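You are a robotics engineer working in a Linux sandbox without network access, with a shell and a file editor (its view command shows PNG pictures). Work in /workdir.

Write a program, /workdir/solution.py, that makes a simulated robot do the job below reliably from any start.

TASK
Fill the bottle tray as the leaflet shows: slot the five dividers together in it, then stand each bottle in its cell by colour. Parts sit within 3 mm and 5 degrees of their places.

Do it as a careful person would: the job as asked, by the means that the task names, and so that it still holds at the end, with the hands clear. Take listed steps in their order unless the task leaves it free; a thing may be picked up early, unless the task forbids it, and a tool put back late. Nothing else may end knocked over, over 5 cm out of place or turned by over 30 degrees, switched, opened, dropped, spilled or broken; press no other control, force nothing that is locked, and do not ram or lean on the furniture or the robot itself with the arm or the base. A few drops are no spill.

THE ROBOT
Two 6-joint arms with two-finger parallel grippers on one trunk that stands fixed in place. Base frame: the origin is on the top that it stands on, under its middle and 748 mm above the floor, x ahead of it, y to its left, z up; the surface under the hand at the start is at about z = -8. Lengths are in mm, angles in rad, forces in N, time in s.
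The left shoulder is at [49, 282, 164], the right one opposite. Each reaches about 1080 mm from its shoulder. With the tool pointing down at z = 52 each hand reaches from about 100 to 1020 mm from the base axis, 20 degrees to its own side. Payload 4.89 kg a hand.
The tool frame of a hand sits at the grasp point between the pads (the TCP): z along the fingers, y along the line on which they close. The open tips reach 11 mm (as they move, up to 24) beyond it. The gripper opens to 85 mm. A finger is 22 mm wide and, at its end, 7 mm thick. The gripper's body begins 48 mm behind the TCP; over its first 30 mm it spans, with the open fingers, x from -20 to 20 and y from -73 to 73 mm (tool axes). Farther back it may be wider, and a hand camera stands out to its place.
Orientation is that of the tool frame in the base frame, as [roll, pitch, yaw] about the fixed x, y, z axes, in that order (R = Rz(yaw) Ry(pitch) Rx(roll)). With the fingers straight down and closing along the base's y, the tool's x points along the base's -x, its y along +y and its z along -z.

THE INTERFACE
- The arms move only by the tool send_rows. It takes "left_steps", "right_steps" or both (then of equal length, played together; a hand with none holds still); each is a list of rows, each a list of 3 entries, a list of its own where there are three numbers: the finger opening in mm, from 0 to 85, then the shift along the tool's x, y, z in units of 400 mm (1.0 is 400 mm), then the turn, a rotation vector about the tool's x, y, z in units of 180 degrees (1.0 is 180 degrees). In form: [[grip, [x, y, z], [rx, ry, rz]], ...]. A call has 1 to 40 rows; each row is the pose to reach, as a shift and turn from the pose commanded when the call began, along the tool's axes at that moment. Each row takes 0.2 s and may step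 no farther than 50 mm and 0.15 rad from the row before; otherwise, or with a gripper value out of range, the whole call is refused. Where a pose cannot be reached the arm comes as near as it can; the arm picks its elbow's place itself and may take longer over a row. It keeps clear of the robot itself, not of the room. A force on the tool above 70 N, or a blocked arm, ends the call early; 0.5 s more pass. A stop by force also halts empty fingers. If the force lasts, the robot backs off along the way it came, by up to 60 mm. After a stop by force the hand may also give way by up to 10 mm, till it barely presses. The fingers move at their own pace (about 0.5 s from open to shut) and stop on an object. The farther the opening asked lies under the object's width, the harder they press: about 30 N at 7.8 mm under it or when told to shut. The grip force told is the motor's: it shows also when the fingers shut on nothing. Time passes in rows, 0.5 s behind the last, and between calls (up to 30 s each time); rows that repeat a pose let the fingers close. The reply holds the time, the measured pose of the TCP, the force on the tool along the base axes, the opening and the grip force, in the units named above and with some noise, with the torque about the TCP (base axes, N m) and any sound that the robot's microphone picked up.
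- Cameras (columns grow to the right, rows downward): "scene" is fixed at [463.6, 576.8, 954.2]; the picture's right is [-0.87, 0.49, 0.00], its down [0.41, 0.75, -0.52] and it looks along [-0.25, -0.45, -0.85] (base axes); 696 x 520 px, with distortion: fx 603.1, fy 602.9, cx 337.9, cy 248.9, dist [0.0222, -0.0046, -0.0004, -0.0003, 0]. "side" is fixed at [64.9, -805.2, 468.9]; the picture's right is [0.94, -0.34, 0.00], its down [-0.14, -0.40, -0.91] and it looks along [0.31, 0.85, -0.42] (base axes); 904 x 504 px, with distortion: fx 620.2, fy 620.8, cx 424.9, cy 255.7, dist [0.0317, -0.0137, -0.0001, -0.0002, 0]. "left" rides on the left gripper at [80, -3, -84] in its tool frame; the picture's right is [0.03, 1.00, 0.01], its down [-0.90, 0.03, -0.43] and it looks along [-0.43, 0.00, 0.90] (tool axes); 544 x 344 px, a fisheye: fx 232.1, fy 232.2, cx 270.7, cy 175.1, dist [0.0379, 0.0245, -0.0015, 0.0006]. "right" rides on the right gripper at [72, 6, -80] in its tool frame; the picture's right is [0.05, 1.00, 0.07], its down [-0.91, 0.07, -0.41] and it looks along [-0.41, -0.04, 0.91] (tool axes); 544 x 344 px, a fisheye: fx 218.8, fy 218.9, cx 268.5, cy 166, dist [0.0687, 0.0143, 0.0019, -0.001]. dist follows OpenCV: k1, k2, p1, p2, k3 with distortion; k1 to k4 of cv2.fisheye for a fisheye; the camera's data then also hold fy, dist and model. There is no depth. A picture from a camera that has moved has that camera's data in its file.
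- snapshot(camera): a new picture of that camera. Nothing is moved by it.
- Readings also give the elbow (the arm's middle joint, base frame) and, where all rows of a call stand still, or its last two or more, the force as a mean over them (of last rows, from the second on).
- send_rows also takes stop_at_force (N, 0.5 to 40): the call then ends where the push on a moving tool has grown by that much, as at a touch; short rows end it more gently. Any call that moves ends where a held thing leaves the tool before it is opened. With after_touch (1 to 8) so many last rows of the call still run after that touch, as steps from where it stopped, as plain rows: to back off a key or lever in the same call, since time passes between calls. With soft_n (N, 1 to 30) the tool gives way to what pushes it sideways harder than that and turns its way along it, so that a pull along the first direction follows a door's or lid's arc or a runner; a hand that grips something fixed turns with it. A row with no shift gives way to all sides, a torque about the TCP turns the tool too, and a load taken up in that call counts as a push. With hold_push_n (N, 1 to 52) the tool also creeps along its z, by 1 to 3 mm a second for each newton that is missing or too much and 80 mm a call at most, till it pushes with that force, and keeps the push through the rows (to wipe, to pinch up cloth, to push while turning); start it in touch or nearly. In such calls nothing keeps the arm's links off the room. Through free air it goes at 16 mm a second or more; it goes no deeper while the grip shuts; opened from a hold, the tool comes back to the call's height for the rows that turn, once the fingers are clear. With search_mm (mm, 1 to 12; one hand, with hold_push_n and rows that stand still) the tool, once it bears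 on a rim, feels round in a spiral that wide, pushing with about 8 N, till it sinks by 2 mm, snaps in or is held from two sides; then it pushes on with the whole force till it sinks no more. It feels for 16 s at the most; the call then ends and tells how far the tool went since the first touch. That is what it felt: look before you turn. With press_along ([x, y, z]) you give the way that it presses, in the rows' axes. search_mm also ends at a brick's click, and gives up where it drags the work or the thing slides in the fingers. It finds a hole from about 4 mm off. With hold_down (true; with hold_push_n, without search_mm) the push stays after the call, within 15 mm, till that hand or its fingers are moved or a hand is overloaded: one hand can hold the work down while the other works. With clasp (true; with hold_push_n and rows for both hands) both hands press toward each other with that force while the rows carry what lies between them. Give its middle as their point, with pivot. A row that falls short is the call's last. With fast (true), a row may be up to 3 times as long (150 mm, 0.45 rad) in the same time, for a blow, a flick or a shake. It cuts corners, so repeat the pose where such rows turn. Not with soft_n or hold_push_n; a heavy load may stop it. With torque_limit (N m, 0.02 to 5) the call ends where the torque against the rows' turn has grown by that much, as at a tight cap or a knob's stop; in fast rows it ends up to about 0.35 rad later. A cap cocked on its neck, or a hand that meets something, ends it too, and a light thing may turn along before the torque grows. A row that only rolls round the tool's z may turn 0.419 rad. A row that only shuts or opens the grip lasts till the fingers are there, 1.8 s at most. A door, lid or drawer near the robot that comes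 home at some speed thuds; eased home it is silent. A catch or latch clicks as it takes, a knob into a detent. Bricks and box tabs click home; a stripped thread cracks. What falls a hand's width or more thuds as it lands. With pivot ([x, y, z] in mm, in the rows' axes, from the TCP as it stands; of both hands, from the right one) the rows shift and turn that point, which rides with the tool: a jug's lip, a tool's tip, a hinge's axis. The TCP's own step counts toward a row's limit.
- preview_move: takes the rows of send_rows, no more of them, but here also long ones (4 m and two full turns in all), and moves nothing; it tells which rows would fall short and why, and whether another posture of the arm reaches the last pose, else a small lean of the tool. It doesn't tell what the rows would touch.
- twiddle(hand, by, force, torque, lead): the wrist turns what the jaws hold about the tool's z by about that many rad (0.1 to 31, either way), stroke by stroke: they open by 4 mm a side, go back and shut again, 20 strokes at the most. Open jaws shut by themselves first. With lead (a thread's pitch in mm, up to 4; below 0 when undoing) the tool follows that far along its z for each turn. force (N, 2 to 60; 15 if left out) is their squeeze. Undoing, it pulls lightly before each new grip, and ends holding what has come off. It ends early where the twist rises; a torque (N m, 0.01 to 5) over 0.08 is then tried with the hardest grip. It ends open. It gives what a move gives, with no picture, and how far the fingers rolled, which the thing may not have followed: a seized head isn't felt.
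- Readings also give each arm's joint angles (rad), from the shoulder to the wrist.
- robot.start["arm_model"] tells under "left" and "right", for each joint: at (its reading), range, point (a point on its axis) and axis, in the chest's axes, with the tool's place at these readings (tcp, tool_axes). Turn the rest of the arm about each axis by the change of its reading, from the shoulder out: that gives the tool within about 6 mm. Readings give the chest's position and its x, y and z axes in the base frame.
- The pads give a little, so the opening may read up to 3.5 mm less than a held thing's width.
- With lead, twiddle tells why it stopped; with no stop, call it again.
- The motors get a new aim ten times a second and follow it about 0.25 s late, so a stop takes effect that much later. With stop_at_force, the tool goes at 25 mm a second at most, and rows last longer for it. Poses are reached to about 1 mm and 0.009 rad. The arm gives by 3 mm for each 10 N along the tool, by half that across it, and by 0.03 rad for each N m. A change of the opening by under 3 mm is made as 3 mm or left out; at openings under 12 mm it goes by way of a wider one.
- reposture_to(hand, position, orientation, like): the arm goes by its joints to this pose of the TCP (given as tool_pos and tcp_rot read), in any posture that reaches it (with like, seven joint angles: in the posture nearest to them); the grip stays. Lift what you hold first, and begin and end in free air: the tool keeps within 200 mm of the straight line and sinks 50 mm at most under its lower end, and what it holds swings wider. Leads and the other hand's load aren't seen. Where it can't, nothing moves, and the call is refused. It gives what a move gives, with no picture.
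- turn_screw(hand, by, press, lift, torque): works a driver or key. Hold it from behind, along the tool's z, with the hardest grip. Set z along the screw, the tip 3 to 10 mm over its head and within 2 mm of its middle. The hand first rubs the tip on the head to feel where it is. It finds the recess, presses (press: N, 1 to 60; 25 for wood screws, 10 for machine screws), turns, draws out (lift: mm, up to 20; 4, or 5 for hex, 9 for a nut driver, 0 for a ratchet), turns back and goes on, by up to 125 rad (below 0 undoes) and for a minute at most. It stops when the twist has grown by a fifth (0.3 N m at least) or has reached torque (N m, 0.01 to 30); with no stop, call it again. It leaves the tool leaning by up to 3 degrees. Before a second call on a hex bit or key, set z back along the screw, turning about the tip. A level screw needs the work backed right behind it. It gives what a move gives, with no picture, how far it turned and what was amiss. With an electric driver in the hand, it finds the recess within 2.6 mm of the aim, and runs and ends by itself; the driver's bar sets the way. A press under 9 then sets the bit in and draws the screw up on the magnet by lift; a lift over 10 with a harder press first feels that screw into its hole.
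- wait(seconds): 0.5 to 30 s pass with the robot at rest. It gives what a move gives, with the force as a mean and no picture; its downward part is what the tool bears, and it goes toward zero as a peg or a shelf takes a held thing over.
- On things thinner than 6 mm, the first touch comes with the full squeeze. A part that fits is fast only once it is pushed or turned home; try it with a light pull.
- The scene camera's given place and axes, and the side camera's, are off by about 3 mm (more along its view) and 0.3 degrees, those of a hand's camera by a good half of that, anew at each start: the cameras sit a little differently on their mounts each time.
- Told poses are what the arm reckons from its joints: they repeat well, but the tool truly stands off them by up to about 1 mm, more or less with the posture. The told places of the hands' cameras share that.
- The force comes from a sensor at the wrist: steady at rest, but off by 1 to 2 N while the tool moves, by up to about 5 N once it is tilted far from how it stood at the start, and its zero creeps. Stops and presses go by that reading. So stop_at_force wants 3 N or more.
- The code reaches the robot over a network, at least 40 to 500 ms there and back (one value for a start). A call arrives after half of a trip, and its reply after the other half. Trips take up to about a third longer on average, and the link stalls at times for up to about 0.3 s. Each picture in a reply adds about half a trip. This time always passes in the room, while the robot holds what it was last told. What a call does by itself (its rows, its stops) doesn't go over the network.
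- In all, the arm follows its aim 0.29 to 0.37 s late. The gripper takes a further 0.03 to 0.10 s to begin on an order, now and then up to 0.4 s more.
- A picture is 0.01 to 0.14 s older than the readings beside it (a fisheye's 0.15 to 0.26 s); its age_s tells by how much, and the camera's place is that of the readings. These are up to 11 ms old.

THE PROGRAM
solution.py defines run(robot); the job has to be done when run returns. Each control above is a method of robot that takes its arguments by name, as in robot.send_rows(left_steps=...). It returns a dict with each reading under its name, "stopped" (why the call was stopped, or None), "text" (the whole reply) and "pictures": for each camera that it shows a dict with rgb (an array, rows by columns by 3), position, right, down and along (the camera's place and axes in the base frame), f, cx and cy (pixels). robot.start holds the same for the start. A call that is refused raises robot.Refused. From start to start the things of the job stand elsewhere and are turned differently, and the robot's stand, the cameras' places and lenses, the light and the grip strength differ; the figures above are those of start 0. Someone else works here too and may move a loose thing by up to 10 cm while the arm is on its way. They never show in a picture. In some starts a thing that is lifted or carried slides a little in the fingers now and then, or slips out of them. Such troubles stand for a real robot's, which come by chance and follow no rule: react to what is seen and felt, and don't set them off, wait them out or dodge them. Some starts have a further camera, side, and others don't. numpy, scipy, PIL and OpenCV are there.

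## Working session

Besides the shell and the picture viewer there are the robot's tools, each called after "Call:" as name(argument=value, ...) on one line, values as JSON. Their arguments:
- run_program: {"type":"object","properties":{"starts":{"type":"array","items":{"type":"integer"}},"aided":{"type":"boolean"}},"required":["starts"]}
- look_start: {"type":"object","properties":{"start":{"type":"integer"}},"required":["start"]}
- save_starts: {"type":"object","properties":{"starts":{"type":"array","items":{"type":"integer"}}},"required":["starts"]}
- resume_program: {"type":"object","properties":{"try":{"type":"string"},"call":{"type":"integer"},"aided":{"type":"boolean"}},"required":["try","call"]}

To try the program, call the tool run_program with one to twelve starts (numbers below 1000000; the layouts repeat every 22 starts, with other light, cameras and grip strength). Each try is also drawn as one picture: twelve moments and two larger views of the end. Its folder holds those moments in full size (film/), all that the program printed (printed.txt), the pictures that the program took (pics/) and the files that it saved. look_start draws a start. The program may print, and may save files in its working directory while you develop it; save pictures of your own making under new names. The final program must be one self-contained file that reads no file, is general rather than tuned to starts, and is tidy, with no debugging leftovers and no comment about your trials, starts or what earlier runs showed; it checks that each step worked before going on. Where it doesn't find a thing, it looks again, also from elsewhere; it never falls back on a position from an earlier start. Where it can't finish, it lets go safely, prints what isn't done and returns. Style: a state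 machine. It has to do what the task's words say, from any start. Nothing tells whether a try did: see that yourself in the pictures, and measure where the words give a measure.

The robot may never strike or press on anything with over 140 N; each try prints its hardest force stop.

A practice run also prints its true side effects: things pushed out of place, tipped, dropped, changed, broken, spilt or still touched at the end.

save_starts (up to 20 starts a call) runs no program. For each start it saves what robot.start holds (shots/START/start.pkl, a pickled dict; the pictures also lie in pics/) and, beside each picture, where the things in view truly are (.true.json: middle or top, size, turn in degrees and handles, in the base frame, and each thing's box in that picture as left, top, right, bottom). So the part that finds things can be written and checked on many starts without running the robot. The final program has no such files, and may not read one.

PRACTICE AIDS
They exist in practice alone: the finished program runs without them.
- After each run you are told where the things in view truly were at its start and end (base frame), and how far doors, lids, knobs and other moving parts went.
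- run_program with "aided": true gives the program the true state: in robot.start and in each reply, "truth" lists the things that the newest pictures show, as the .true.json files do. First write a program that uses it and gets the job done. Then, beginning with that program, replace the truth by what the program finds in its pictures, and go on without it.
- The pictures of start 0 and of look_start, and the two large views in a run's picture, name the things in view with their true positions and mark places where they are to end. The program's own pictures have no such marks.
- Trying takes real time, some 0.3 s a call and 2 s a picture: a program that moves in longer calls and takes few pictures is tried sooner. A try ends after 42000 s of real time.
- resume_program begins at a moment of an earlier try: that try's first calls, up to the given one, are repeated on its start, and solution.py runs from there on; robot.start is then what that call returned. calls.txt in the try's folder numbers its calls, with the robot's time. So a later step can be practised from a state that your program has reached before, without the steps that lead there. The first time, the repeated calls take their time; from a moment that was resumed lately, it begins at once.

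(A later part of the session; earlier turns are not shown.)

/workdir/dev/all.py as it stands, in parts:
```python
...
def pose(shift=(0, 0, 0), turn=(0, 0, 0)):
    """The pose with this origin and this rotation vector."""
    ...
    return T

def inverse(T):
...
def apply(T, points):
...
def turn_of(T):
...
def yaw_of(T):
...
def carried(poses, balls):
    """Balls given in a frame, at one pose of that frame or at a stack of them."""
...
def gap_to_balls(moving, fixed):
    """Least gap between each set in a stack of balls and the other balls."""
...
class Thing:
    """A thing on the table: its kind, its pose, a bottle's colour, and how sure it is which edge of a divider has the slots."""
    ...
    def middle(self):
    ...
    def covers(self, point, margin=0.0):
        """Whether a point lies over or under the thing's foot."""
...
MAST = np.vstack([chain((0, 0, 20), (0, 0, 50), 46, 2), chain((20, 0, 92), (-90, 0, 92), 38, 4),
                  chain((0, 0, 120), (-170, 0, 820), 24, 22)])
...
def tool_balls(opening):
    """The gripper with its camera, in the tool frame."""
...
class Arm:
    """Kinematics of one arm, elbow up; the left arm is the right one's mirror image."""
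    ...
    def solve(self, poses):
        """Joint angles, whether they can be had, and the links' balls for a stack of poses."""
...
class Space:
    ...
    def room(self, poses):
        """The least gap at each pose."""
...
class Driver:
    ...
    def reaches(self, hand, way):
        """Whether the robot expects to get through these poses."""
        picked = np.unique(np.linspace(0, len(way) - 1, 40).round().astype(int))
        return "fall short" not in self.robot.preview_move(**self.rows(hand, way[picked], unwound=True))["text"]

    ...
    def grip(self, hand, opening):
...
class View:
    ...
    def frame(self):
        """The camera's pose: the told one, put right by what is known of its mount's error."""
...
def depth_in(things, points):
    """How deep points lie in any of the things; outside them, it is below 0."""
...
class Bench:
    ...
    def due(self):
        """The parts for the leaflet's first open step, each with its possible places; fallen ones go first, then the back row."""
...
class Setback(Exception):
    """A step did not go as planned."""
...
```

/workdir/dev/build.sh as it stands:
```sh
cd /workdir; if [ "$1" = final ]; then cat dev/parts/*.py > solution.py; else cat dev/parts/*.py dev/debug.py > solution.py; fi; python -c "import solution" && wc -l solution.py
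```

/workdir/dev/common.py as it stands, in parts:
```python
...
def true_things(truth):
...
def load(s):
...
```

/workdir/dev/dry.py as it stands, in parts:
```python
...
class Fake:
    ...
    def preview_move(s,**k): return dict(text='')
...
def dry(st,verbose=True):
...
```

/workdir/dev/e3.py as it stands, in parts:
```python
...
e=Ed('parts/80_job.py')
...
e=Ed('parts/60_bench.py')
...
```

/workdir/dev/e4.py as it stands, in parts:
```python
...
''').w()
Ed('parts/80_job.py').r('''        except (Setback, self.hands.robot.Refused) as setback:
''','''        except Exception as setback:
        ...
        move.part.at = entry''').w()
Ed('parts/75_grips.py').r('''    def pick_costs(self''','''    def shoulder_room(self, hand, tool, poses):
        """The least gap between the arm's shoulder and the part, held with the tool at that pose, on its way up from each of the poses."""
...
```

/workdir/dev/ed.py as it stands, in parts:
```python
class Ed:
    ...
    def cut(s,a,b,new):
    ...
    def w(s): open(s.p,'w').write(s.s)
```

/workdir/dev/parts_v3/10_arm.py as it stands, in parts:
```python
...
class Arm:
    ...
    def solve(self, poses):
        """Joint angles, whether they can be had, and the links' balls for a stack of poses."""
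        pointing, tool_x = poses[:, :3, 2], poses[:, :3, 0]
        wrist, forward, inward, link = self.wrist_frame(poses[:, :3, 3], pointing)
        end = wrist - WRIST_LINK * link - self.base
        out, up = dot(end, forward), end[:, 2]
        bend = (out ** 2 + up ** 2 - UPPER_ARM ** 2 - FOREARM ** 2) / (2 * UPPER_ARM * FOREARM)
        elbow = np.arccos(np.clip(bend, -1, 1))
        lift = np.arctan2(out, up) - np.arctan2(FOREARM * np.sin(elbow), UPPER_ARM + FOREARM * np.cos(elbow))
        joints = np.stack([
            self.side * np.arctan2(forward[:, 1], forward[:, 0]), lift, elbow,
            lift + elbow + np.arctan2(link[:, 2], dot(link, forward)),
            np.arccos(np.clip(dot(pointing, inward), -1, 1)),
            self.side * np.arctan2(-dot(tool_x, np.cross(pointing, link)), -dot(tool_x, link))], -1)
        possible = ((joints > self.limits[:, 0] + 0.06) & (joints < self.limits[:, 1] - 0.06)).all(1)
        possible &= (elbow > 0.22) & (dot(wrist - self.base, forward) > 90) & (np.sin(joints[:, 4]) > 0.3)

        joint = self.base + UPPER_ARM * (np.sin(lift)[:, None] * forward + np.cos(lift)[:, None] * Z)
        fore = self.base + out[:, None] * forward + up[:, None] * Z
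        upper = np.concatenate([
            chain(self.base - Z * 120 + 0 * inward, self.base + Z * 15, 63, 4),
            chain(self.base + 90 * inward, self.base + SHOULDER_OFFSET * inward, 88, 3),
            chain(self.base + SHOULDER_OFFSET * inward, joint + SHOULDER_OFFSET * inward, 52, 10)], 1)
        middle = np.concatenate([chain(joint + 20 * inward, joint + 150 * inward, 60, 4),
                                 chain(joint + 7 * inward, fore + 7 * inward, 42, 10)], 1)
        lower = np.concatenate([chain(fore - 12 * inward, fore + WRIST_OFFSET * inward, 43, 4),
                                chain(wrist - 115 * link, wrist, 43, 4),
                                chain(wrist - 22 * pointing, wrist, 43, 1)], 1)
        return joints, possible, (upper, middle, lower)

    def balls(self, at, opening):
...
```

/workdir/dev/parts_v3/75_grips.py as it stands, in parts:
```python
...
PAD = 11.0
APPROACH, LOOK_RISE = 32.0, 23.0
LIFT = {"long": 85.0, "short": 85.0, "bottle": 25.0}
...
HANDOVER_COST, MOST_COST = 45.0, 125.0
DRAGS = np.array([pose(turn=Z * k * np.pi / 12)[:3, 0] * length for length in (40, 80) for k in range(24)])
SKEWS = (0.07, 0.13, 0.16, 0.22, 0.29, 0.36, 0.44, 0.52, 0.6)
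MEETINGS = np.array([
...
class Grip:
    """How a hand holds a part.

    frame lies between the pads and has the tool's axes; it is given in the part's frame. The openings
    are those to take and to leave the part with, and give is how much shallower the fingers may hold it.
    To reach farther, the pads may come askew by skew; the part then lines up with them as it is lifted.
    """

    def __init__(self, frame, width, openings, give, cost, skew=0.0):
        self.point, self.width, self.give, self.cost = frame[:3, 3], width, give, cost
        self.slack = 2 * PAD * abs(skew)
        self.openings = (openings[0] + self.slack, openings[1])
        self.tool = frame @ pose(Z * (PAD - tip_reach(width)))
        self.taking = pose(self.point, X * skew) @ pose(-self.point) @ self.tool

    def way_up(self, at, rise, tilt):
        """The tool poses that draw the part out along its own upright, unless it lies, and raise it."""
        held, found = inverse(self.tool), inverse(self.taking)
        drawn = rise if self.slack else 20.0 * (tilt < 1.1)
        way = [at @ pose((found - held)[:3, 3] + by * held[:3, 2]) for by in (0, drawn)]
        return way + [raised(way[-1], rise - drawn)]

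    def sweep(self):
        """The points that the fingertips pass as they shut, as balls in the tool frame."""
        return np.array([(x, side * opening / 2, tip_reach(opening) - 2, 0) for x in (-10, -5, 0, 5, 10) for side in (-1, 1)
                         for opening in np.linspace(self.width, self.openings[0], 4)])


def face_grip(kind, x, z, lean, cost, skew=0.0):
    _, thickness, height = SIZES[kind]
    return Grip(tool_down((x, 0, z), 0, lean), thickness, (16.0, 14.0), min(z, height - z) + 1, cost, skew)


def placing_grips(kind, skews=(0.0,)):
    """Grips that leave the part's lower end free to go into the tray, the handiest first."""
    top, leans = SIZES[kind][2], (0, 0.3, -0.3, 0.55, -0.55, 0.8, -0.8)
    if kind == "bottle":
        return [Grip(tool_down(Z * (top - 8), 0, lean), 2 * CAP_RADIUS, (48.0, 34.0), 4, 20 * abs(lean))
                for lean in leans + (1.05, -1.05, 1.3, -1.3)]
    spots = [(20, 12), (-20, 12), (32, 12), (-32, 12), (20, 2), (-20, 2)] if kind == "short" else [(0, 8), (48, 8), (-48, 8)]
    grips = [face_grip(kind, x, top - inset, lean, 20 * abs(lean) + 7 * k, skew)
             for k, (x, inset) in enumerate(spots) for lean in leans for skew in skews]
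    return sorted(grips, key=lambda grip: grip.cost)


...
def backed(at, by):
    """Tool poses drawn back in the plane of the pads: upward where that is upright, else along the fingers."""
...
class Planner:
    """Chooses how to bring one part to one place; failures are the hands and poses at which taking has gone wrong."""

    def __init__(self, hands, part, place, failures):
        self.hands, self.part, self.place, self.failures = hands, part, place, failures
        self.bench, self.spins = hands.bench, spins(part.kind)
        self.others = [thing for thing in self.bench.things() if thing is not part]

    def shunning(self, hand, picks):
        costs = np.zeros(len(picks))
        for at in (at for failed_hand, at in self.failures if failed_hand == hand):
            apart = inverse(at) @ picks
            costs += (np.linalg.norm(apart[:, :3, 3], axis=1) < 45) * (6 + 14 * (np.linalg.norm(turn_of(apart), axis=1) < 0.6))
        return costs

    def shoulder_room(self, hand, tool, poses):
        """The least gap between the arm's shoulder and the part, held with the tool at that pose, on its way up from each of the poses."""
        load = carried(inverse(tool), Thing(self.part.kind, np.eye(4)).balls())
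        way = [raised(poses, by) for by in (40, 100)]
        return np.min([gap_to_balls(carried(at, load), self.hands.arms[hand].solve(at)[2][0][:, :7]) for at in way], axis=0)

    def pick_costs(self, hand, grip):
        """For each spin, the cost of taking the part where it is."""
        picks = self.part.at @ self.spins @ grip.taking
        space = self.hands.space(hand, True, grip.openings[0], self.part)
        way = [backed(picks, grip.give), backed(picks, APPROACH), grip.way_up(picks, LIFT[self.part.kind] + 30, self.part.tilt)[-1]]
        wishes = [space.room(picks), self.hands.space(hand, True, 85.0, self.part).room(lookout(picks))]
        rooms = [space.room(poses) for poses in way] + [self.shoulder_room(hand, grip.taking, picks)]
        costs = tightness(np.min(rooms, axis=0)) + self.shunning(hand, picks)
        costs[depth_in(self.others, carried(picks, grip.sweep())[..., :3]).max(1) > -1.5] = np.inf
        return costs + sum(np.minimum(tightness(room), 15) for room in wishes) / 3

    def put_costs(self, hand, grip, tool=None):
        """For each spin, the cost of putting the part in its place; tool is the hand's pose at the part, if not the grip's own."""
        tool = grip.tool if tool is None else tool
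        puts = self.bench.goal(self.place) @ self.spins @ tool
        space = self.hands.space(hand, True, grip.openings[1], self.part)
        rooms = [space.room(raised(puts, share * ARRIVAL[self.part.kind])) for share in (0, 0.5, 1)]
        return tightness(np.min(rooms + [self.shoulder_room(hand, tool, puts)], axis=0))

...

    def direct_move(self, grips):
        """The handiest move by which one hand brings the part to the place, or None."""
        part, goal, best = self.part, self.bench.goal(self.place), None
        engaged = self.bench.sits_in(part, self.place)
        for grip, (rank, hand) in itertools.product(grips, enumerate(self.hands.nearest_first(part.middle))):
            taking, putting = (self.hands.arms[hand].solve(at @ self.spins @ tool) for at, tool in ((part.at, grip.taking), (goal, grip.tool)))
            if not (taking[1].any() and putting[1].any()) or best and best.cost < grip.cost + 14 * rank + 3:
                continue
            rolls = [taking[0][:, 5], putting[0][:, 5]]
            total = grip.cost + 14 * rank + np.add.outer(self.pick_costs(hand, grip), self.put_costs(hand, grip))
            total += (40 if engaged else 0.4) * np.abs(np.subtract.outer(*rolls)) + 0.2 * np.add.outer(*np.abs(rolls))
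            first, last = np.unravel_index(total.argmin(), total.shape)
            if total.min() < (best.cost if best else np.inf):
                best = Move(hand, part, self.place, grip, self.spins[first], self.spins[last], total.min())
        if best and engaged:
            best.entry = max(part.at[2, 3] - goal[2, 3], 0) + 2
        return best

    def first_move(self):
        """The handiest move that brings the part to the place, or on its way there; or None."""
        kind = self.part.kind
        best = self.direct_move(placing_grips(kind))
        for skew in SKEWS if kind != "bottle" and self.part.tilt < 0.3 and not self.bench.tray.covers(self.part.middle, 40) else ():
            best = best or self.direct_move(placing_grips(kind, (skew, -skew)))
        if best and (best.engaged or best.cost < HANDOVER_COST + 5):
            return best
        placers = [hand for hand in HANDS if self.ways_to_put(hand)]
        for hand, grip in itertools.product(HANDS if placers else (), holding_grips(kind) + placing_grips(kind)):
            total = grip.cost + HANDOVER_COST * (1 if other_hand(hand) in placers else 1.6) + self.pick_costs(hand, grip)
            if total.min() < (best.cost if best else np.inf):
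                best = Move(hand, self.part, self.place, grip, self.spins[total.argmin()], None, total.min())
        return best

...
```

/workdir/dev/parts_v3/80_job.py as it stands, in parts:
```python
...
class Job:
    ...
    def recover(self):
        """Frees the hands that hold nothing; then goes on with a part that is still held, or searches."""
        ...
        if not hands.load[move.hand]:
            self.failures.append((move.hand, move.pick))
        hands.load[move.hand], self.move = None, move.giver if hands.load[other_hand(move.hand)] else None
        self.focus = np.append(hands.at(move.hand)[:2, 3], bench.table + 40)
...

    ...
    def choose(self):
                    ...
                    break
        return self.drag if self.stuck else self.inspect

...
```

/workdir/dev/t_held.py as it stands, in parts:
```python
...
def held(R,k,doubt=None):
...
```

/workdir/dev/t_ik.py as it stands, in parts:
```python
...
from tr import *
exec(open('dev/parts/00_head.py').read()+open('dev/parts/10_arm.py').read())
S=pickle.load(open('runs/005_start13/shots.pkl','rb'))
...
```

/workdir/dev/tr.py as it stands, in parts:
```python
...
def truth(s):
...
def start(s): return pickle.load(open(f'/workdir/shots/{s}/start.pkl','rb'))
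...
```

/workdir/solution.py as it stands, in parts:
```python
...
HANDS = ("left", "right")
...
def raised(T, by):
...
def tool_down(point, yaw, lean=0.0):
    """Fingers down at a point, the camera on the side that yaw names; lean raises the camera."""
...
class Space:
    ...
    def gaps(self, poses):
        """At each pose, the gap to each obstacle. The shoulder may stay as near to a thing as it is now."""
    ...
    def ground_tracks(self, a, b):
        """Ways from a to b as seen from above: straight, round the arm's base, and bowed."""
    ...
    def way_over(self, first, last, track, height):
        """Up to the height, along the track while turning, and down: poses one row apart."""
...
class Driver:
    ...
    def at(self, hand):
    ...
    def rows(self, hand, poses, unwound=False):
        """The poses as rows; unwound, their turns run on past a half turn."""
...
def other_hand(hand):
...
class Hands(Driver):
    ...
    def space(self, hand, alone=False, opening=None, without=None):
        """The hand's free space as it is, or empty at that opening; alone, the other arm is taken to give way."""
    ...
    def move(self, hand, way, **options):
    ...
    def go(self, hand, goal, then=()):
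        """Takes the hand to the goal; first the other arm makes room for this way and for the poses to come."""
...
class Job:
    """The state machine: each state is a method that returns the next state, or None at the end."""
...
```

```bash
cd /workdir/dev && cat > lay.py <<'E'
import tr,os,sys,numpy as np,pickle
LEAF=pickle.load(open('leaf.pkl','rb'))
S=sorted(map(int,os.listdir('/workdir/shots')),key=lambda s:(s%22,s)); seen={}
for s in S:
    T=tr.truth(s); f=lambda n:[(*map(int,t['centre'][:2]),int(t['yaw'])) for t in T if t['name']==n]
    key=(s%22,str(f('bottle tray')))
    if key in seen: continue
    seen[key]=1; B=np.array([t['centre'][:2] for t in T if t['name'].endswith(' bottle') and t['name'].split()[0] in 'floor lemon pine rinse silver'.split()]).astype(int)
    d=tr.start(s); c=d['pictures']['scene']; e,a=np.array(c['position']),np.array(c['along']); L=LEAF.get(s)
    print(s%22,s,f('bottle tray'),f('long divider'),B.min(0),B.max(0),'aim',(e-e[2]*a/a[2])[:2].astype(int),'leaf',L is not None and L[:2,3].astype(int))
E
python lay.py
```

```text
0 0 [(342, 88, -79)] [(262, 390, 32)] [ 116 -357] [515  30] aim [181  68] leaf False
1 1 [(231, 122, -46)] [(300, 412, -26)] [ 177 -289] [485 -33] aim [295 103] leaf [516 116]
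2 2 [(290, 118, 21)] [(431, 359, -31)] [ 147 -305] [492  25] aim [371  87] leaf [550 111]
3 3 [(261, 9, -153)] [(254, 258, 44)] [ 163 -396] [508   5] aim [387 -57] leaf [462 217]
4 4 [(280, 155, 154)] [(313, 385, -22)] [  52 -291] [443  29] aim [ 93 142] leaf [501 156]
5 5 [(253, -36, -79)] [(194, 224, -1)] [  90 -523] [ 542 -176] aim [325 -42] leaf [449 126]
6 6 [(299, 44, -87)] [(283, 299, -35)] [ 109 -427] [437 -62] aim [182  91] leaf [490  82]
7 7 [(280, -126, 12)] [(374, 190, 10)] [ 127 -539] [ 550 -163] aim [ 203 -122] leaf [548 -53]
8 8 [(226, 80, 176)] [(329, 308, -18)] [ 121 -313] [488  14] aim [342  66] leaf False
9 9 [(298, 1070, 45)] [(320, 1359, 1)] [ 68 676] [433 945] aim [274 876] leaf [ 480 1130]
9 163 [(340, 17, 45)] [(361, 306, 1)] [ 109 -378] [ 475 -109] aim [243  53] leaf False
10 10 [(266, 131, -95)] [(294, 427, -24)] [ 133 -291] [557  74] aim [219 127] leaf [510 217]
11 11 [(256, 18, 8)] [(225, 244, 43)] [ 209 -324] [604  15] aim [315 -83] leaf [517 166]
12 12 [(256, 85, -93)] [(301, 351, -15)] [ 122 -288] [490 -28] aim [512 103] leaf False
13 13 [(343, 4, 92)] [(327, 344, 8)] [ 153 -414] [592 -54] aim [352  53] leaf False
14 14 [(219, 51, 169)] [(371, 375, -7)] [ 180 -380] [558 -83] aim [314 165] leaf False
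15 15 [(294, 60, -105)] [(348, 299, 2)] [ 112 -333] [466 -27] aim [338  63] leaf False
16 16 [(231, 153, -7)] [(301, 353, 21)] [  11 -370] [388 -27] aim [195 -26] leaf [490 137]
17 17 [(322, 47, -69)] [(414, 309, -36)] [ 129 -389] [574 -77] aim [238 -68] leaf False
18 18 [(312, 59, -86)] [(247, 313, 43)] [ 104 -368] [556 -48] aim [244  25] leaf [518 152]
19 41 [(207, 91, -87)] [(240, 369, 33)] [  66 -334] [436  34] aim [132 -41] leaf [461 147]
20 20 [(337, -18, -89)] [(306, 262, 12)] [ 195 -402] [476 -67] aim [183 -14] leaf False
21 21 [(309, 5, -63)] [(273, 285, -7)] [ 193 -393] [ 663 -140] aim [293 -29] leaf [518  64]
```

```bash
cd /workdir/dev && cat > prev.py <<'E'


import pickle, time
def run(robot):
    job = Job(robot); H = job.hands; rng = np.random.default_rng(0); out = []
    for h in HANDS: H.move(h, [raised(H.at(h), max(420 - H.at(h)[2, 3], 0))])
    for hand in HANDS:
        o = other_hand(hand); A = H.arms[hand]; B = H.arms[o]
        H.go(o, tool_down((*(B.base[:2] + 420 * np.array([np.cos(0.8), -B.side * np.sin(0.8)])), 520), np.pi))
        H.go(hand, tool_down((420, -A.side * 150, 420), np.pi))
        S = H.space(hand); n = {0: 0, 2: 0}; most = {0: 150, 2: 450}
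        while any(n[k] < most[k] for k in n):
            P = np.array([tool_down((rng.uniform(0, 450), A.side * rng.uniform(-600, 520), rng.uniform(50, 300)), rng.uniform(-3.14, 3.14), rng.choice([0, 0, 0.3, -0.3, 0.55, -0.55, 0.8, -0.8])) for _ in range(100)])
            G = S.gaps(P)
            for p, g in zip(P, G):
                k = int(g[:3].argmin())
                if k in n and n[k] < most[k] and -18 < g[k] < 25 and g[2 - k] > 25 and g[-1] > 0:
                    ways = [S.way_over(H.aim[hand], p, t, p[2, 3] + dz) for dz in (0, 60) for t in S.ground_tracks(H.aim[hand][:2, 3], p[:2, 3])]
                    rooms = [np.minimum(S.gaps(w)[:-1, :3].min(1), 30).min() for w in ways]
                    if max(rooms) < g[k] + 2: continue
                    way = ways[int(np.argmax(rooms))]
                    picked = np.unique(np.linspace(0, len(way) - 1, 40).round().astype(int))
                    try: text = robot.preview_move(**H.rows(hand, way[picked], unwound=True))["text"]
                    except robot.Refused as e: continue
                    n[k] += 1; out.append((hand, p, g[:3], len(picked), text))
    pickle.dump(out, open('prev.pkl', 'wb'))
E
cat parts/*.py prev.py > ../solution.py
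```

```text
(no output)
```

Call:
run_program(starts=[151], aided=true)

```text
start 151: the program ran to its end; ended at 375 s after 1210 calls; force stops 0; side effects: none; picture: runs/030_start151/film.png
truly, at the start (base frame, mm): bottle tray middle [207.0, 91.0, 18.0], turned -87.0 degrees; long divider middle [240.0, 369.0, 30.0], turned 33.0 degrees; short divider middle [201.0, 429.0, 38.0], turned -147.0 degrees; short divider middle [220.0, 399.0, 38.0], turned -147.0 degrees; short divider middle [259.0, 338.0, 38.0], turned -147.0 degrees; short divider middle [278.0, 308.0, 38.0], turned -147.0 degrees; floor polish bottle middle [336.0, -77.0, 47.0], turned 3.0 degrees; floor polish bottle middle [397.0, -158.0, 47.0], turned 26.0 degrees; lemon oil bottle middle [275.0, -245.0, 47.0], turned 85.0 degrees; lemon oil bottle middle [66.0, -120.0, 47.0], turned 7.0 degrees; pine wash bottle middle [223.0, -290.0, 47.0], turned -5.0 degrees; pine wash bottle middle [255.0, -146.0, 47.0], turned 138.0 degrees; rinse aid bottle middle [342.0, -334.0, 47.0], turned -150.0 degrees; rinse aid bottle middle [436.0, -222.0, 47.0], turned 168.0 degrees; silver dip bottle middle [362.0, 34.0, 47.0], turned 69.0 degrees; silver dip bottle middle [339.0, -184.0, 47.0], turned 2.0 degrees
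truly, at the end (base frame, mm): bottle tray middle [207.0, 91.0, 18.0], turned -87.0 degrees; long divider middle [240.0, 369.0, 30.0], turned 33.0 degrees; short divider middle [201.0, 429.0, 38.0], turned -147.0 degrees; short divider middle [220.0, 399.0, 38.0], turned -147.0 degrees; short divider middle [259.0, 338.0, 38.0], turned -147.0 degrees; short divider middle [278.0, 308.0, 38.0], turned -147.0 degrees; floor polish bottle middle [336.0, -77.0, 47.0], turned 3.0 degrees; floor polish bottle middle [397.0, -158.0, 47.0], turned 26.0 degrees; lemon oil bottle middle [275.0, -245.0, 47.0], turned 85.0 degrees; lemon oil bottle middle [66.0, -120.0, 47.0], turned 7.0 degrees; pine wash bottle middle [223.0, -290.0, 47.0], turned -5.0 degrees; pine wash bottle middle [255.0, -146.0, 47.0], turned 138.0 degrees; rinse aid bottle middle [342.0, -334.0, 47.0], turned -150.0 degrees; rinse aid bottle middle [436.0, -222.0, 47.0], turned 168.0 degrees; silver dip bottle middle [362.0, 34.0, 47.0], turned 69.0 degrees; silver dip bottle middle [339.0, -184.0, 47.0], turned 2.0 degrees
```

```bash
cd /workdir/dev && sh build.sh final && cp ../runs/030_start151/prev.pkl . && cat > t_prev.py <<'E'
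from common import *
import tr,re,collections
D=pickle.load(open('prev.pkl','rb')); st=tr.start(151); arms={h:Arm(h,st) for h in HANDS}
print(collections.Counter(re.sub(r'[\d.]+','N',t)[:200].split('(')[-1][:60] for *_,t in D).most_common(8))
rows=[]
for h,p,g,n,t in D:
    J,ok,parts=arms[h].solve(p[None]); B=np.vstack([x[0] for x in parts]+[carried(p,tool_balls(85.))]); bad='fall short' in t and 'meet' in t
    if g[2]<g[0]:
        d=np.linalg.norm(B[:,None,:3]-MAST[:,:3],axis=-1)-B[:,None,3]-MAST[:,3]; i,k=np.unravel_index(d.argmin(),d.shape)
        name='upper' if i<17 else 'elbow' if i<21 else 'fore' if i<31 else 'wrist' if i<40 else 'tool'
        rows.append((name+'-'+('foot' if k<2 else 'clamp' if k<6 else 'pole') if d.min()<g[2]+8.5 else 'otherarm',h,g[2],bad))
    else: rows.append(('self',h,g[0],bad))
for key in sorted(set(r[:2] for r in rows)):
    R=[r for r in rows if r[:2]==key]; b=sorted(r[2] for r in R if r[3]); o=sorted(r[2] for r in R if not r[3])
    print(key,len(R),'bad',len(b),np.array(b[-5:]),'ok',np.array(o[:4]))
E
python t_prev.py
```

```text
2340 solution.py
[('every row is in reach', 1031), ('row N: the arm would meet the other arm; short by N mm and N', 102), ("row N: the arm would meet the robot's body; short by N mm an", 67)]
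('elbow-pole', 'left') 13 bad 1 [-14.73] ok [-13.1  -10.73  -6.2    2.2 ]
('elbow-pole', 'right') 12 bad 0 [] ok [-12.16  -2.32   7.7   11.2 ]
('fore-pole', 'left') 8 bad 1 [-15.37] ok [-12.67 -12.31   3.53   9.05]
('fore-pole', 'right') 3 bad 1 [-5.4] ok [3.11 6.92]
('otherarm', 'left') 156 bad 49 [ 4.29  4.53  8.45 10.66 13.42] ok [-14.79 -14.06 -13.83 -13.47]
('otherarm', 'right') 132 bad 49 [ 2.76  4.57  4.91  9.88 15.4 ] ok [-17.43 -15.62 -13.5  -12.63]
('self', 'left') 150 bad 19 [-2.93 -2.61  1.09  1.45  1.75] ok [-16.41 -15.41 -15.16 -13.33]
('self', 'right') 150 bad 31 [0.51 1.22 4.92 5.69 6.59] ok [-17.46 -15.58 -15.53 -15.02]
('tool-clamp', 'left') 51 bad 1 [4.06] ok [-16.91 -15.54 -15.52 -12.05]
('tool-clamp', 'right') 71 bad 0 [] ok [-17.63 -17.04 -16.49 -14.83]
('tool-foot', 'left') 3 bad 0 [] ok [-7.41 -5.7   9.89]
('tool-foot', 'right') 1 bad 0 [] ok [6.46]
('tool-pole', 'left') 136 bad 5 [-17.6  -17.41 -14.11 -13.29 -12.95] ok [-16.46 -15.5  -15.17 -15.14]
('tool-pole', 'right') 136 bad 5 [-17.14 -16.77 -16.64 -15.87 -14.04] ok [-17.4  -17.33 -14.99 -14.59]
('wrist-clamp', 'left') 1 bad 0 [] ok [13.65]
('wrist-clamp', 'right') 1 bad 0 [] ok [19.95]
('wrist-pole', 'left') 82 bad 4 [-17.79 -17.74 -16.11 -13.13] ok [-17.47 -15.84 -13.83 -13.04]
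('wrist-pole', 'right') 94 bad 3 [-17.43 -16.21  12.47] ok [-17.31 -16.39 -16.24 -15.76]
```

```bash
cd /workdir/dev && cat >> t_prev.py <<'E'
def near(h,p):
    J,ok,parts=arms[h].solve(p[None]); B=np.vstack([x[0] for x in parts]+[carried(p,tool_balls(85.))])
    d=np.linalg.norm(B[:,None,:3]-MAST[:,:3],axis=-1)-B[:,None,3]-MAST[:,3]; i,k=np.unravel_index(d.argmin(),d.shape); return i,k,d.min().round(1),B[i,:3],MAST[k,:3]
print(near('right',tool_down((218.2,439.8,128.2),np.radians(33))))
for h,p,g,n,t in D:
    r=near(h,p)
    if r[0]<31 and r[2]<25: print(h,r,'BAD' if 'meet' in t else '', re.findall('short by [\d.]+',t))
E
python t_prev.py | tail -32
```

```text
('wrist-clamp', 'right') 1 bad 0 [] ok [19.95]
('wrist-pole', 'left') 82 bad 4 [-17.79 -17.74 -16.11 -13.13] ok [-17.47 -15.84 -13.83 -13.04]
('wrist-pole', 'right') 94 bad 3 [-17.43 -16.21  12.47] ok [-17.31 -16.39 -16.24 -15.76]
(np.int64(20), np.int64(13), np.float64(16.9), array([ 40.91, -19.43, 370.06]), array([-56.67,   0.  , 353.33]))
left (np.int64(26), np.int64(16), np.float64(18.8), array([  3.59,  -6.22, 456.23]), array([-80.95,   0.  , 453.33]))  []
left (np.int64(26), np.int64(14), np.float64(11.5), array([  9.34,  -2.04, 409.37]), array([-64.76,   0.  , 386.67]))  []
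left (np.int64(20), np.int64(14), np.float64(-6.7), array([-15.93,  53.15, 414.26]), array([-64.76,   0.  , 386.67])) BAD ['short by 17.0']
left (np.int64(27), np.int64(12), np.float64(-7.4), array([  5.06, -22.54, 327.24]), array([-48.57,   0.  , 320.  ])) BAD ['short by 8.0']
left (np.int64(20), np.int64(15), np.float64(-2.7), array([-27.96,  67.03, 429.81]), array([-72.86,   0.  , 420.  ]))  []
left (np.int64(20), np.int64(16), np.float64(24.2), array([-97.14, 106.82, 447.24]), array([-80.95,   0.  , 453.33]))  []
left (np.int64(19), np.int64(15), np.float64(14.6), array([-11.98,  77.25, 427.07]), array([-72.86,   0.  , 420.  ]))  []
left (np.int64(27), np.int64(12), np.float64(-4.3), array([  6.64, -18.4 , 340.48]), array([-48.57,   0.  , 320.  ]))  []
left (np.int64(27), np.int64(14), np.float64(-4.7), array([ -7.81,  -3.3 , 409.18]), array([-64.76,   0.  , 386.67]))  []
left (np.int64(27), np.int64(15), np.float64(17.0), array([  3.56, -19.89, 445.72]), array([-72.86,   0.  , 420.  ]))  []
left (np.int64(20), np.int64(16), np.float64(10.7), array([-36.17,  83.26, 447.45]), array([-80.95,   0.  , 453.33]))  []
left (np.int64(18), np.int64(14), np.float64(-5.1), array([-47.35,  76.12, 397.93]), array([-64.76,   0.  , 386.67]))  []
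left (np.int64(25), np.int64(15), np.float64(19.4), array([  5.7 ,   2.65, 453.53]), array([-72.86,   0.  , 420.  ]))  []
left (np.int64(27), np.int64(16), np.float64(20.0), array([  0.95, -14.97, 474.85]), array([-80.95,   0.  , 453.33]))  []
left (np.int64(20), np.int64(15), np.float64(1.8), array([-68.92,  84.31, 435.44]), array([-72.86,   0.  , 420.  ]))  []
left (np.int64(17), np.int64(14), np.float64(16.2), array([  3.15,  72.08, 401.92]), array([-64.76,   0.  , 386.67]))  []
left (np.int64(17), np.int64(14), np.float64(10.2), array([ -5.26,  71.9 , 399.48]), array([-64.76,   0.  , 386.67]))  []
right (np.int64(19), np.int64(15), np.float64(19.2), array([ -8.47, -79.79, 431.78]), array([-72.86,   0.  , 420.  ]))  []
right (np.int64(19), np.int64(15), np.float64(15.7), array([-30.21, -88.62, 436.37]), array([-72.86,   0.  , 420.  ]))  []
right (np.int64(17), np.int64(15), np.float64(22.3), array([-18.85, -91.53, 422.94]), array([-72.86,   0.  , 420.  ]))  []
right (np.int64(20), np.int64(15), np.float64(-4.2), array([-46.56, -74.25, 433.01]), array([-72.86,   0.  , 420.  ]))  []
right (np.int64(25), np.int64(13), np.float64(2.6), array([  4.16,  20.71, 377.35]), array([-56.67,   0.  , 353.33])) BAD ['short by 18.0']
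right (np.int64(26), np.int64(15), np.float64(14.9), array([  2.91,  12.61, 445.45]), array([-72.86,   0.  , 420.  ]))  []
right (np.int64(20), np.int64(16), np.float64(24.1), array([-30.19, -94.93, 463.08]), array([-80.95,   0.  , 453.33]))  []
right (np.int64(27), np.int64(15), np.float64(11.1), array([  2.58,  15.48, 423.87]), array([-72.86,   0.  , 420.  ]))  []
right (np.int64(18), np.int64(15), np.float64(19.5), array([-37.8 , -96.9 , 430.09]), array([-72.86,   0.  , 420.  ]))  []
right (np.int64(17), np.int64(14), np.float64(5.7), array([ -5.75, -67.24, 392.92]), array([-64.76,   0.  , 386.67]))  []
right (np.int64(20), np.int64(16), np.float64(21.5), array([ -56.69, -102.31,  461.84]), array([-80.95,   0.  , 453.33]))  []/workdir/dev/t_prev.py:22: SyntaxWarning: invalid escape sequence '\d'
  if r[0]<31 and r[2]<25: print(h,r,'BAD' if 'meet' in t else '', re.findall('short by [\d.]+',t))
```

```bash
cd /workdir/dev && cat ed.py && grep -n "def depth_in" -A22 parts/*.py | cut -d- -f3- | head -40 && cat > e5.py <<'E'
from ed import Ed
Ed('parts/10_arm.py').r("joint + 150 * inward, 60, 4)","joint + 160 * inward, 60, 4)").w()
(Ed('parts/75_grips.py')
.r('''SKEWS = (0.07, 0.13, 0.16, 0.22, 0.29, 0.36, 0.44, 0.52, 0.6)''','''DRIFTS, SKEWS = (0.6, 1.2), (0.07, 0.13, 0.16, 0.22, 0.29, 0.36, 0.44, 0.52, 0.6)''')
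.r('''    To reach farther, the pads may come askew by skew; the part then lines up with them as it is lifted.
''','''    To reach farther, the pads may come askew by skew; the part then lines up with them as it is lifted.
    To get out from under the shoulder, the part may move along its length by drift for each mm that it rises.
''')
.r('''give, cost, skew=0.0):
        self.point, self.width, self.give, self.cost = frame[:3, 3], width, give, cost
        self.slack = 2 * PAD * abs(skew)''','''give, cost, skew=0.0, drift=0.0):
        self.point, self.width, self.give, self.cost = frame[:3, 3], width, give, cost
        self.slack, self.drift = 2 * PAD * abs(skew), drift''')
.r('''rise if self.slack else''','''rise if self.slack or self.drift else''')
.r('''+ by * held[:3, 2]) for''','''+ by * (held[:3, 2] + self.drift * held[:3, 0])) for''')
.r('''def face_grip(kind, x, z, lean, cost, skew=0.0):''','''def face_grip(kind, x, z, lean, cost, skew=0.0, drift=0.0):''')
.r('''+ 1, cost, skew)''','''+ 1, cost, skew, drift)''')
.r('''def placing_grips(kind, skews=(0.0,)):''','''def placing_grips(kind, skews=(0.0,), drifts=(0.0,)):''')
.r('''+ 7 * k, skew)
             for k, (x, inset) in enumerate(spots) for lean in leans for skew in skews]''','''+ 7 * k, skew, drift)
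             for k, (x, inset) in enumerate(spots) for lean in leans for skew in skews for drift in drifts]''')
.r('''failures are the hands and poses at which taking has gone wrong.''','''failures tell with which hand and pose taking has gone wrong, and how badly.''')
.r('''        for at in (at for failed_hand, at in self.failures if failed_hand == hand):
            apart = inverse(at) @ picks
            costs += (np.linalg.norm(apart[:, :3, 3], axis=1) < 45) * (6 + 14 * (np.linalg.norm(turn_of(apart), axis=1) < 0.6))
''','''        for failed_hand, at, cost in self.failures:
            apart = inverse(at) @ picks
            near, alike = np.linalg.norm(apart[:, :3, 3], axis=1) < 45, np.linalg.norm(turn_of(apart), axis=1) < 0.6
            costs += (failed_hand == hand) * near * cost * (0.3 + 0.7 * alike)
''')
.cut('''    def shoulder_room(''','''    def pick_costs''','''    def load_room(self, hand, tool, way, others=()):
        """The least gap from the part, held with the tool at that pose, to the arm's shoulder and the others, over a way of stacked poses."""
        load = carried(inverse(tool), Thing(self.part.kind, np.eye(4)).balls())
        gaps = [gap_to_balls(carried(at, load), self.hands.arms[hand].solve(at)[2][0][:, :7]) for at in way]
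        return np.min(gaps + [-depth_in(others, carried(at, load)[..., :3]).max(1) - 8 for at in way if others], axis=0)

''')
.r('''        way = [backed(picks, grip.give), backed(picks, APPROACH), grip.way_up(picks, LIFT[self.part.kind] + 30, self.part.tilt)[-1]]
''','''        *lifted, top = (grip.way_up(picks, rise, self.part.tilt)[-1] for rise in (40, 100, LIFT[self.part.kind] + 30))
''')
.r('''        rooms = [space.room(poses) for poses in way] + [self.shoulder_room(hand, grip.taking, picks)]
''','''        rooms = [space.room(poses) for poses in (backed(picks, grip.give), backed(picks, APPROACH), top)]
        rooms.append(self.load_room(hand, grip.taking, lifted, self.others if grip.drift else ()))
''')
.r('''[self.shoulder_room(hand, tool, puts)]''','''[self.load_room(hand, tool, [raised(puts, 40), raised(puts, 100)])]''')
.cut('''        for skew in SKEWS if''','''        if best and (best.engaged''','''        if kind != "bottle" and self.part.tilt < 0.3 and not self.bench.tray.covers(self.part.middle, 40):
            for ways in [{"drifts": (drift, -drift)} for drift in DRIFTS] + [{"skews": (skew, -skew)} for skew in SKEWS]:
                if not best or best.cost > HANDOVER_COST + 5:
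                    best = self.direct_move(placing_grips(kind, **ways), best)
''')
.r('''    def direct_move(self, grips):
        """The handiest move by which one hand brings the part to the place, or None."""
        part, goal, best = self.part, self.bench.goal(self.place), None''','''    def direct_move(self, grips, best=None):
        """The handiest move by which one hand brings the part to the place, unless the best so far is better."""
        part, goal = self.part, self.bench.goal(self.place)''')
.w())
(Ed('parts/80_job.py')
.r('''            self.failures.append((move.hand, move.pick))
        hands.load''','''            self.failures.append((move.hand, move.pick, 20.0))
        hands.load''')
.r('''            self.failures.append((move.hand, move.pick))
            return self.choose''','''            self.failures.append((move.hand, move.pick, 50.0))
            return self.choose''')
.r('''        return self.drag if self.stuck else self.inspect''','''        if self.failures and bench.due() and not self.stuck:
            self.failures.clear()
            raise Setback("no way is left to take the next part")
        return self.drag if self.stuck else self.inspect''')
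.w())
E
python e5.py && python dry.py 151 0 5 9
```

```text
class Ed:
    def __init__(s,p): s.p='/workdir/dev/'+p; s.s=open(s.p).read()
    def r(s,a,b):
        assert s.s.count(a)==1,(s.p,s.s.count(a),a); s.s=s.s.replace(a,b); return s
    def cut(s,a,b,new):
        i=s.s.index(a); j=s.s.index(b,i+1) if b else len(s.s); s.s=s.s[:i]+new+s.s[j:]; return s
    def w(s): open(s.p,'w').write(s.s)
parts/55_fallen.py:52:def depth_in(things, points):
    """How deep points lie in any of the things; outside them, it is below 0."""
    balls = np.concatenate([points, 0 * points[..., :1]], -1)[..., None, :]
    gaps = [gap_to_box(balls, box) for thing in things if thing.kind != "bottle" for box in thing.boxes()]
    return -np.min(gaps + [gap_to_balls(balls, thing.balls()) for thing in things if thing.kind == "bottle"], axis=0)


def edges_in_space(sheets, area, table, others):
    """Straight edges that two views agree on and that belong to no known thing: their two ends, the clearest first."""
    found = [np.zeros((0, 2, 3))]
    for (a, rays_a), (b, rays_b) in itertools.combinations([(sheet.eye, sheet.straight_edges()) for sheet in sheets], 2):
        normal_a, normal_b = (unit(np.cross(rays[:, 0], rays[:, 1])) for rays in (rays_a, rays_b))
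        i, j = np.nonzero(np.abs(normal_a @ normal_b.T) < 0.985)
        from_a, from_b = (eye + rays * ((normals @ (other - eye))[:, None] / (dot(rays, normals[:, None]) + 1e-9))[..., None]
                          for eye, other, rays, normals in ((a, b, rays_a[i], normal_b[j]), (b, a, rays_b[j], normal_a[i])))
        apart = np.minimum(*(np.linalg.norm(from_a - ends, axis=-1).sum(1) for ends in (from_b, from_b[:, ::-1])))
        within = ((from_a > [*area[0], table - 4]) & (from_a < [*area[1], table + 135])).all(axis=(1, 2))
        found.append(from_a[within & (apart < 0.45 * np.linalg.norm(from_a[:, 0] - from_a[:, 1], axis=1))])
    ends = np.vstack(found)
    ends = ends[np.median(depth_in(others, chain(ends[:, 0], ends[:, 1], 0, 5)[..., :3]), axis=1) < -3]
    scores = np.mean([sheet.edge_scores(ends[:, 0], ends[:, 1], 8) for sheet in sheets], axis=0)
    order = np.argsort(-scores * np.linalg.norm(ends[:, 0] - ends[:, 1], axis=1) ** 0.3)
    return ends[distinct(order, ends.mean(1), 6, 60)]
The tray is filled.
151 GR sL11 sR sL sL bR bR bR bR bR bR bR bR bR- bL t=518 cpu 11 worst 2.9
The tray is filled.
0 GR sL11 sR sL sL bR11 bR bR bR bR bR bL bR bR bR t=506 cpu 6 worst 0.7
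The tray is filled.
5 GR sR11 sL11 sL sL bR6 bR bR bR bR bR bR bR bR bR t=536 cpu 6 worst 0.4
The tray is filled.
9 GL18-k0.13 sL6- sL11-k0.07 sL11-k0.29 sL6-k0.52 bL- bL- bL- bL- bL- bL- bL- bL- bL- bL- t=434 cpu 8 worst 2.0
```

```bash
cd /workdir/dev && cat > synth.py <<'E'
from dry import *
import io,contextlib
BASES=np.array([(60,420),(60,-420)])
def outline(t,m=0):
    h=t.size[:2]/2+m; return apply(t.at,[(x,y,10) for x in np.linspace(-h[0],h[0],13) for y in np.linspace(-h[1],h[1],9)])
def layout(seed):
    rng=np.random.default_rng(seed); side={0:1,1:-1}.get(seed%10,0)
    while True:
        st=int(rng.choice([s for s in LEAF if s!=9])); T=true_things(tr.truth(st)); L=LEAF[st].copy()
        tray=[t for t in T if t.kind=='tray'][0]; div=[t for t in T if t.kind in('long','short')]; B=[t for t in T if t.kind=='bottle']; lg=[t for t in div if t.kind=='long'][0]
        if len(B)<10: continue
        tray.at=pose((*rng.uniform(-25,25,2),0))@tray.at@pose(turn=Z*rng.uniform(-3,3))
        c=lg.at[:3,3].copy(); M=pose(c+(*rng.uniform(-30,30,2),0),Z*(rng.uniform(-.8,.8)-yaw_of(lg.at)))@pose(-c)
        for t in div: t.at=M@t.at
        for t in B: t.at=pose((*rng.uniform(-12,12,2),0))@t.at
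        G=pose((rng.uniform(-40,40),rng.uniform(-110,90)+side*1030,0))
        for t in T: t.at=G@t.at
        L=G@L; rack=Thing('rack',raised(lg.at,-8)); leaf=Thing('leaflet',L)
        P={t:outline(t) for t in (tray,rack,lg)}; C=np.array([t.middle for t in B]); C[:,2]=tray.at[2,3]+10
        pts=np.vstack(list(P.values()))
        if np.linalg.norm(pts[:,None,:2]-BASES,axis=2).min()<88 or np.linalg.norm(C[:,None,:2]-BASES,axis=2).min()<115: continue
        if np.hypot(*pts[:,:2].T).min()<90 or np.hypot(*C[:,:2].T).min()<100 or not 200<tray.middle[0]<360 or lg.middle[0]<185: continue
        if any(tray.covers(p,35) for p in np.vstack([P[rack],P[lg]])) or any(t.covers(p,55) for t in P for p in C): continue
        if (np.linalg.norm(C[:,None]-C,axis=2)+99*np.eye(10)).min()<56: continue
        if depth_in([leaf],pts).max()>-25 or depth_in([leaf],C).max()>-45: continue
        return st,T,L
class Synth(Dry):
    def __init__(s,seed):
        st,s.T,L=layout(seed); LEAF2[0]=L; super().__init__(st)
    def survey(s):
        import dry as d
        keep=d.true_things; d.true_things=lambda _:s.T; r=super().survey(); d.true_things=keep; s.bench.leaflet.at=LEAF2[0]; return r
LEAF2={}
def synth(seed):
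    import dry as d
    keep=d.Dry; d.Dry=Synth; buf=io.StringIO()
    with contextlib.redirect_stdout(buf): j=d.dry(seed)
    d.Dry=keep; return j,buf.getvalue()
if __name__=='__main__':
    for seed in eval(sys.argv[1]):
        j,out=synth(seed); b=j.bench; L=out.strip().split('\n')
        print('OK  ' if 'is filled' in out else 'FAIL',L[-1],'| tray',b.tray.middle[:2].astype(int),'rack',b.rack and b.rack.middle[:2].astype(int),[(p.name,*p.middle[:2].astype(int).tolist()) for p,_ in b.due()],sorted(set(L[:-2])),flush=True)
E
(python synth.py "range(0,60)" > d1.txt 2>&1 &) ; timeout 570 python synth.py "range(60,120)" > d2.txt 2>&1; wc -l d1.txt d2.txt; grep -hv "^OK" d1.txt d2.txt | cut -c1-330
```

```text
   53 d1.txt
   60 d2.txt
  113 total
FAIL 1 GR- sR- sR- sR- sR- bR- bR- bR- bR- bR11- bR6- bR6- bR6- bR11- t=402 cpu 11 worst 2.9 | tray [ 305 -999] rack [ 243 -690] [('red bottle', 637, -1169)] []
FAIL 31 GR- sR- sR- sR- sR- bR- bR- bR- bR6- bR11- bR6- bR6- bR11- bR11- t=417 cpu 12 worst 2.7 | tray [ 314 -991] rack [ 259 -756] [('red bottle', 663, -1192)] []
FAIL 40  t=21 cpu 3 worst 2.8 | tray [ 257 1229] rack [ 328 1423] [('long divider', 327, 1423)] []
FAIL 60  t=21 cpu 3 worst 2.7 | tray [ 227 1247] rack [ 313 1517] [('long divider', 313, 1517)] []
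FAIL 81 GR- sR- sR- sR- sR- bR6- bR11- bR11- bR11- bR16- bR21- t=319 cpu 17 worst 5.6 | tray [  338 -1138] rack [ 276 -824] [('red bottle', 674, -1327), ('red bottle', 466, -1460), ('yellow bottle', 398, -1488), ('white bottle', 302, -1540)] []
FAIL 110  t=21 cpu 3 worst 2.6 | tray [ 220 1223] rack [ 284 1469] [('long divider', 284, 1468)] []
FAIL 111 GR- sR- sR- sR- sR- bR6- bR6- bR6- bR11- bR16- bR11- bR11- bR16- bR21- t=408 cpu 10 worst 2.3 | tray [  305 -1103] rack [ 232 -819] [('red bottle', 648, -1282)] []
```

```bash
cd /workdir/dev && sleep 60; cat d1.txt d2.txt | grep "^OK" | awk '$2%10>1' | grep -E '!!|k0|DRAG' | cut -c1-300; echo; cat d1.txt d2.txt | grep "^OK" | awk '$2%10>1' | awk '{n=0; for(i=3;i<=NF;i++){ if($i ~ /^t=/) break; n++}; if (n!=15) print}' | cut -c1-200;  cat d1.txt d2.txt | grep "^OK" | awk '$2%10<2' | cut -c1-200
```

```text
OK   0 GL23- sL6- sL16- sL16-k0.22 sL25-k0.44 bL- bL- bL- bL- bL- bL- bL- bL- bL- bL6- t=419 cpu 5 worst 0.8 | tray [ 335 1039] rack [ 330 1367] [] []
OK   10 GL23-k0.07 sL11- sL16- sL16-k0.29 sL25-k0.52 bL- bL- bL- bL- bL- bL- bL- bL- bL- bL- t=432 cpu 4 worst 0.9 | tray [ 248 1162] rack [ 258 1403] [] []
OK   11 GR- sR- sR- sR- sR- bR- bR- bR- bR- bR- bR- bR- bR- bR- bR6- t=412 cpu 4 worst 0.6 | tray [ 314 -843] rack [ 450 -595] [] []
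OK   20 GL23- sL6- sL11- sL16-k0.13 sL11-k0.36 bL- bL- bL- bL- bL- bL- bL- bL- bL- bL- t=427 cpu 5 worst 0.7 | tray [ 290 1089] rack [ 252 1363] [] []
OK   21 GR- sR- sR- sR- sR- bR- bR- bR- bR6- bR6- bR- bR- bR6- bR11- bR11- t=423 cpu 5 worst 0.7 | tray [ 243 -922] rack [ 279 -623] [] []
OK   30 GL- sL- sL- sL- sL6- bL- bL- bL- bL- bL- bL- bL- bL- bL- bL- t=408 cpu 3 worst 0.2 | tray [330 989] rack [ 277 1240] [] []
OK   41 GR- sR- sR- sR- sR- bR- bR- bR- bR- bR- bR- bR- bR- bR- bR6- t=415 cpu 4 worst 0.5 | tray [ 210 -884] rack [ 262 -602] [] []
OK   50 GL- sL- sL- sL- sL- bL- bL- bL- bL- bL- bL- bL- bL- bL- bL- t=412 cpu 2 worst 0.1 | tray [295 952] rack [ 275 1217] [] []
OK   51 GR- sR6- sR6- sR- sR- bR- bR- bR- bR- bR- bR- bR- bR- bR- bR6- t=420 cpu 4 worst 0.9 | tray [ 204 -852] rack [ 247 -569] [] []
OK   61 GR- sR- sR- sR- sR- bR- bR- bR- bR6- bR6- bR- bR- bR6- bR6- bR11- t=413 cpu 6 worst 0.7 | tray [ 260 -953] rack [ 315 -676] [] []
OK   70 GL18- sL6- sL11- sL16- sL23-k0.07 bL- bL- bL- bL- bL- bL- bL- bL- bL- bL- t=429 cpu 4 worst 0.5 | tray [ 222 1094] rack [ 316 1370] [] []
OK   71 GR- sR- sR- sR- sR- bR- bR- bR- bR6- bR6- bR- bR- bR6- bR6- bR11- t=427 cpu 5 worst 0.6 | tray [ 269 -884] rack [ 315 -680] [] []
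OK   80 GL6- sL- sL- sL11- sL23- bL- bL- bL- bL- bL- bL- bL- bL- bL- bL- t=419 cpu 4 worst 0.8 | tray [ 287 1016] rack [ 280 1303] [] []
OK   90 GL- sL- sL- sL- sL6- bL- bL- bL- bL- bL- bL- bL- bL- bL- bL- t=419 cpu 3 worst 0.1 | tray [265 981] rack [ 257 1234] [] []
OK   91 GR- sR- sR- sR- sR- bR- bR- bR- bR- bR- bR- bR- bR- bR- bR6- t=416 cpu 3 worst 0.6 | tray [ 215 -798] rack [ 313 -602] [] []
OK   100 GL18- sL6- sL11- sL16- sL30-k0.22 bL- bL- bL- bL- bL- bL- bL- bL- bL- bL- t=429 cpu 5 worst 1.2 | tray [ 268 1127] rack [ 207 1384] [] []
OK   101 GR- sR- sR- sR- sR- bR- bR- bR- bR- bR6- bR- bR- bR- bR6- bR11- t=414 cpu 5 worst 0.6 | tray [ 216 -954] rack [ 222 -640] [] []
```

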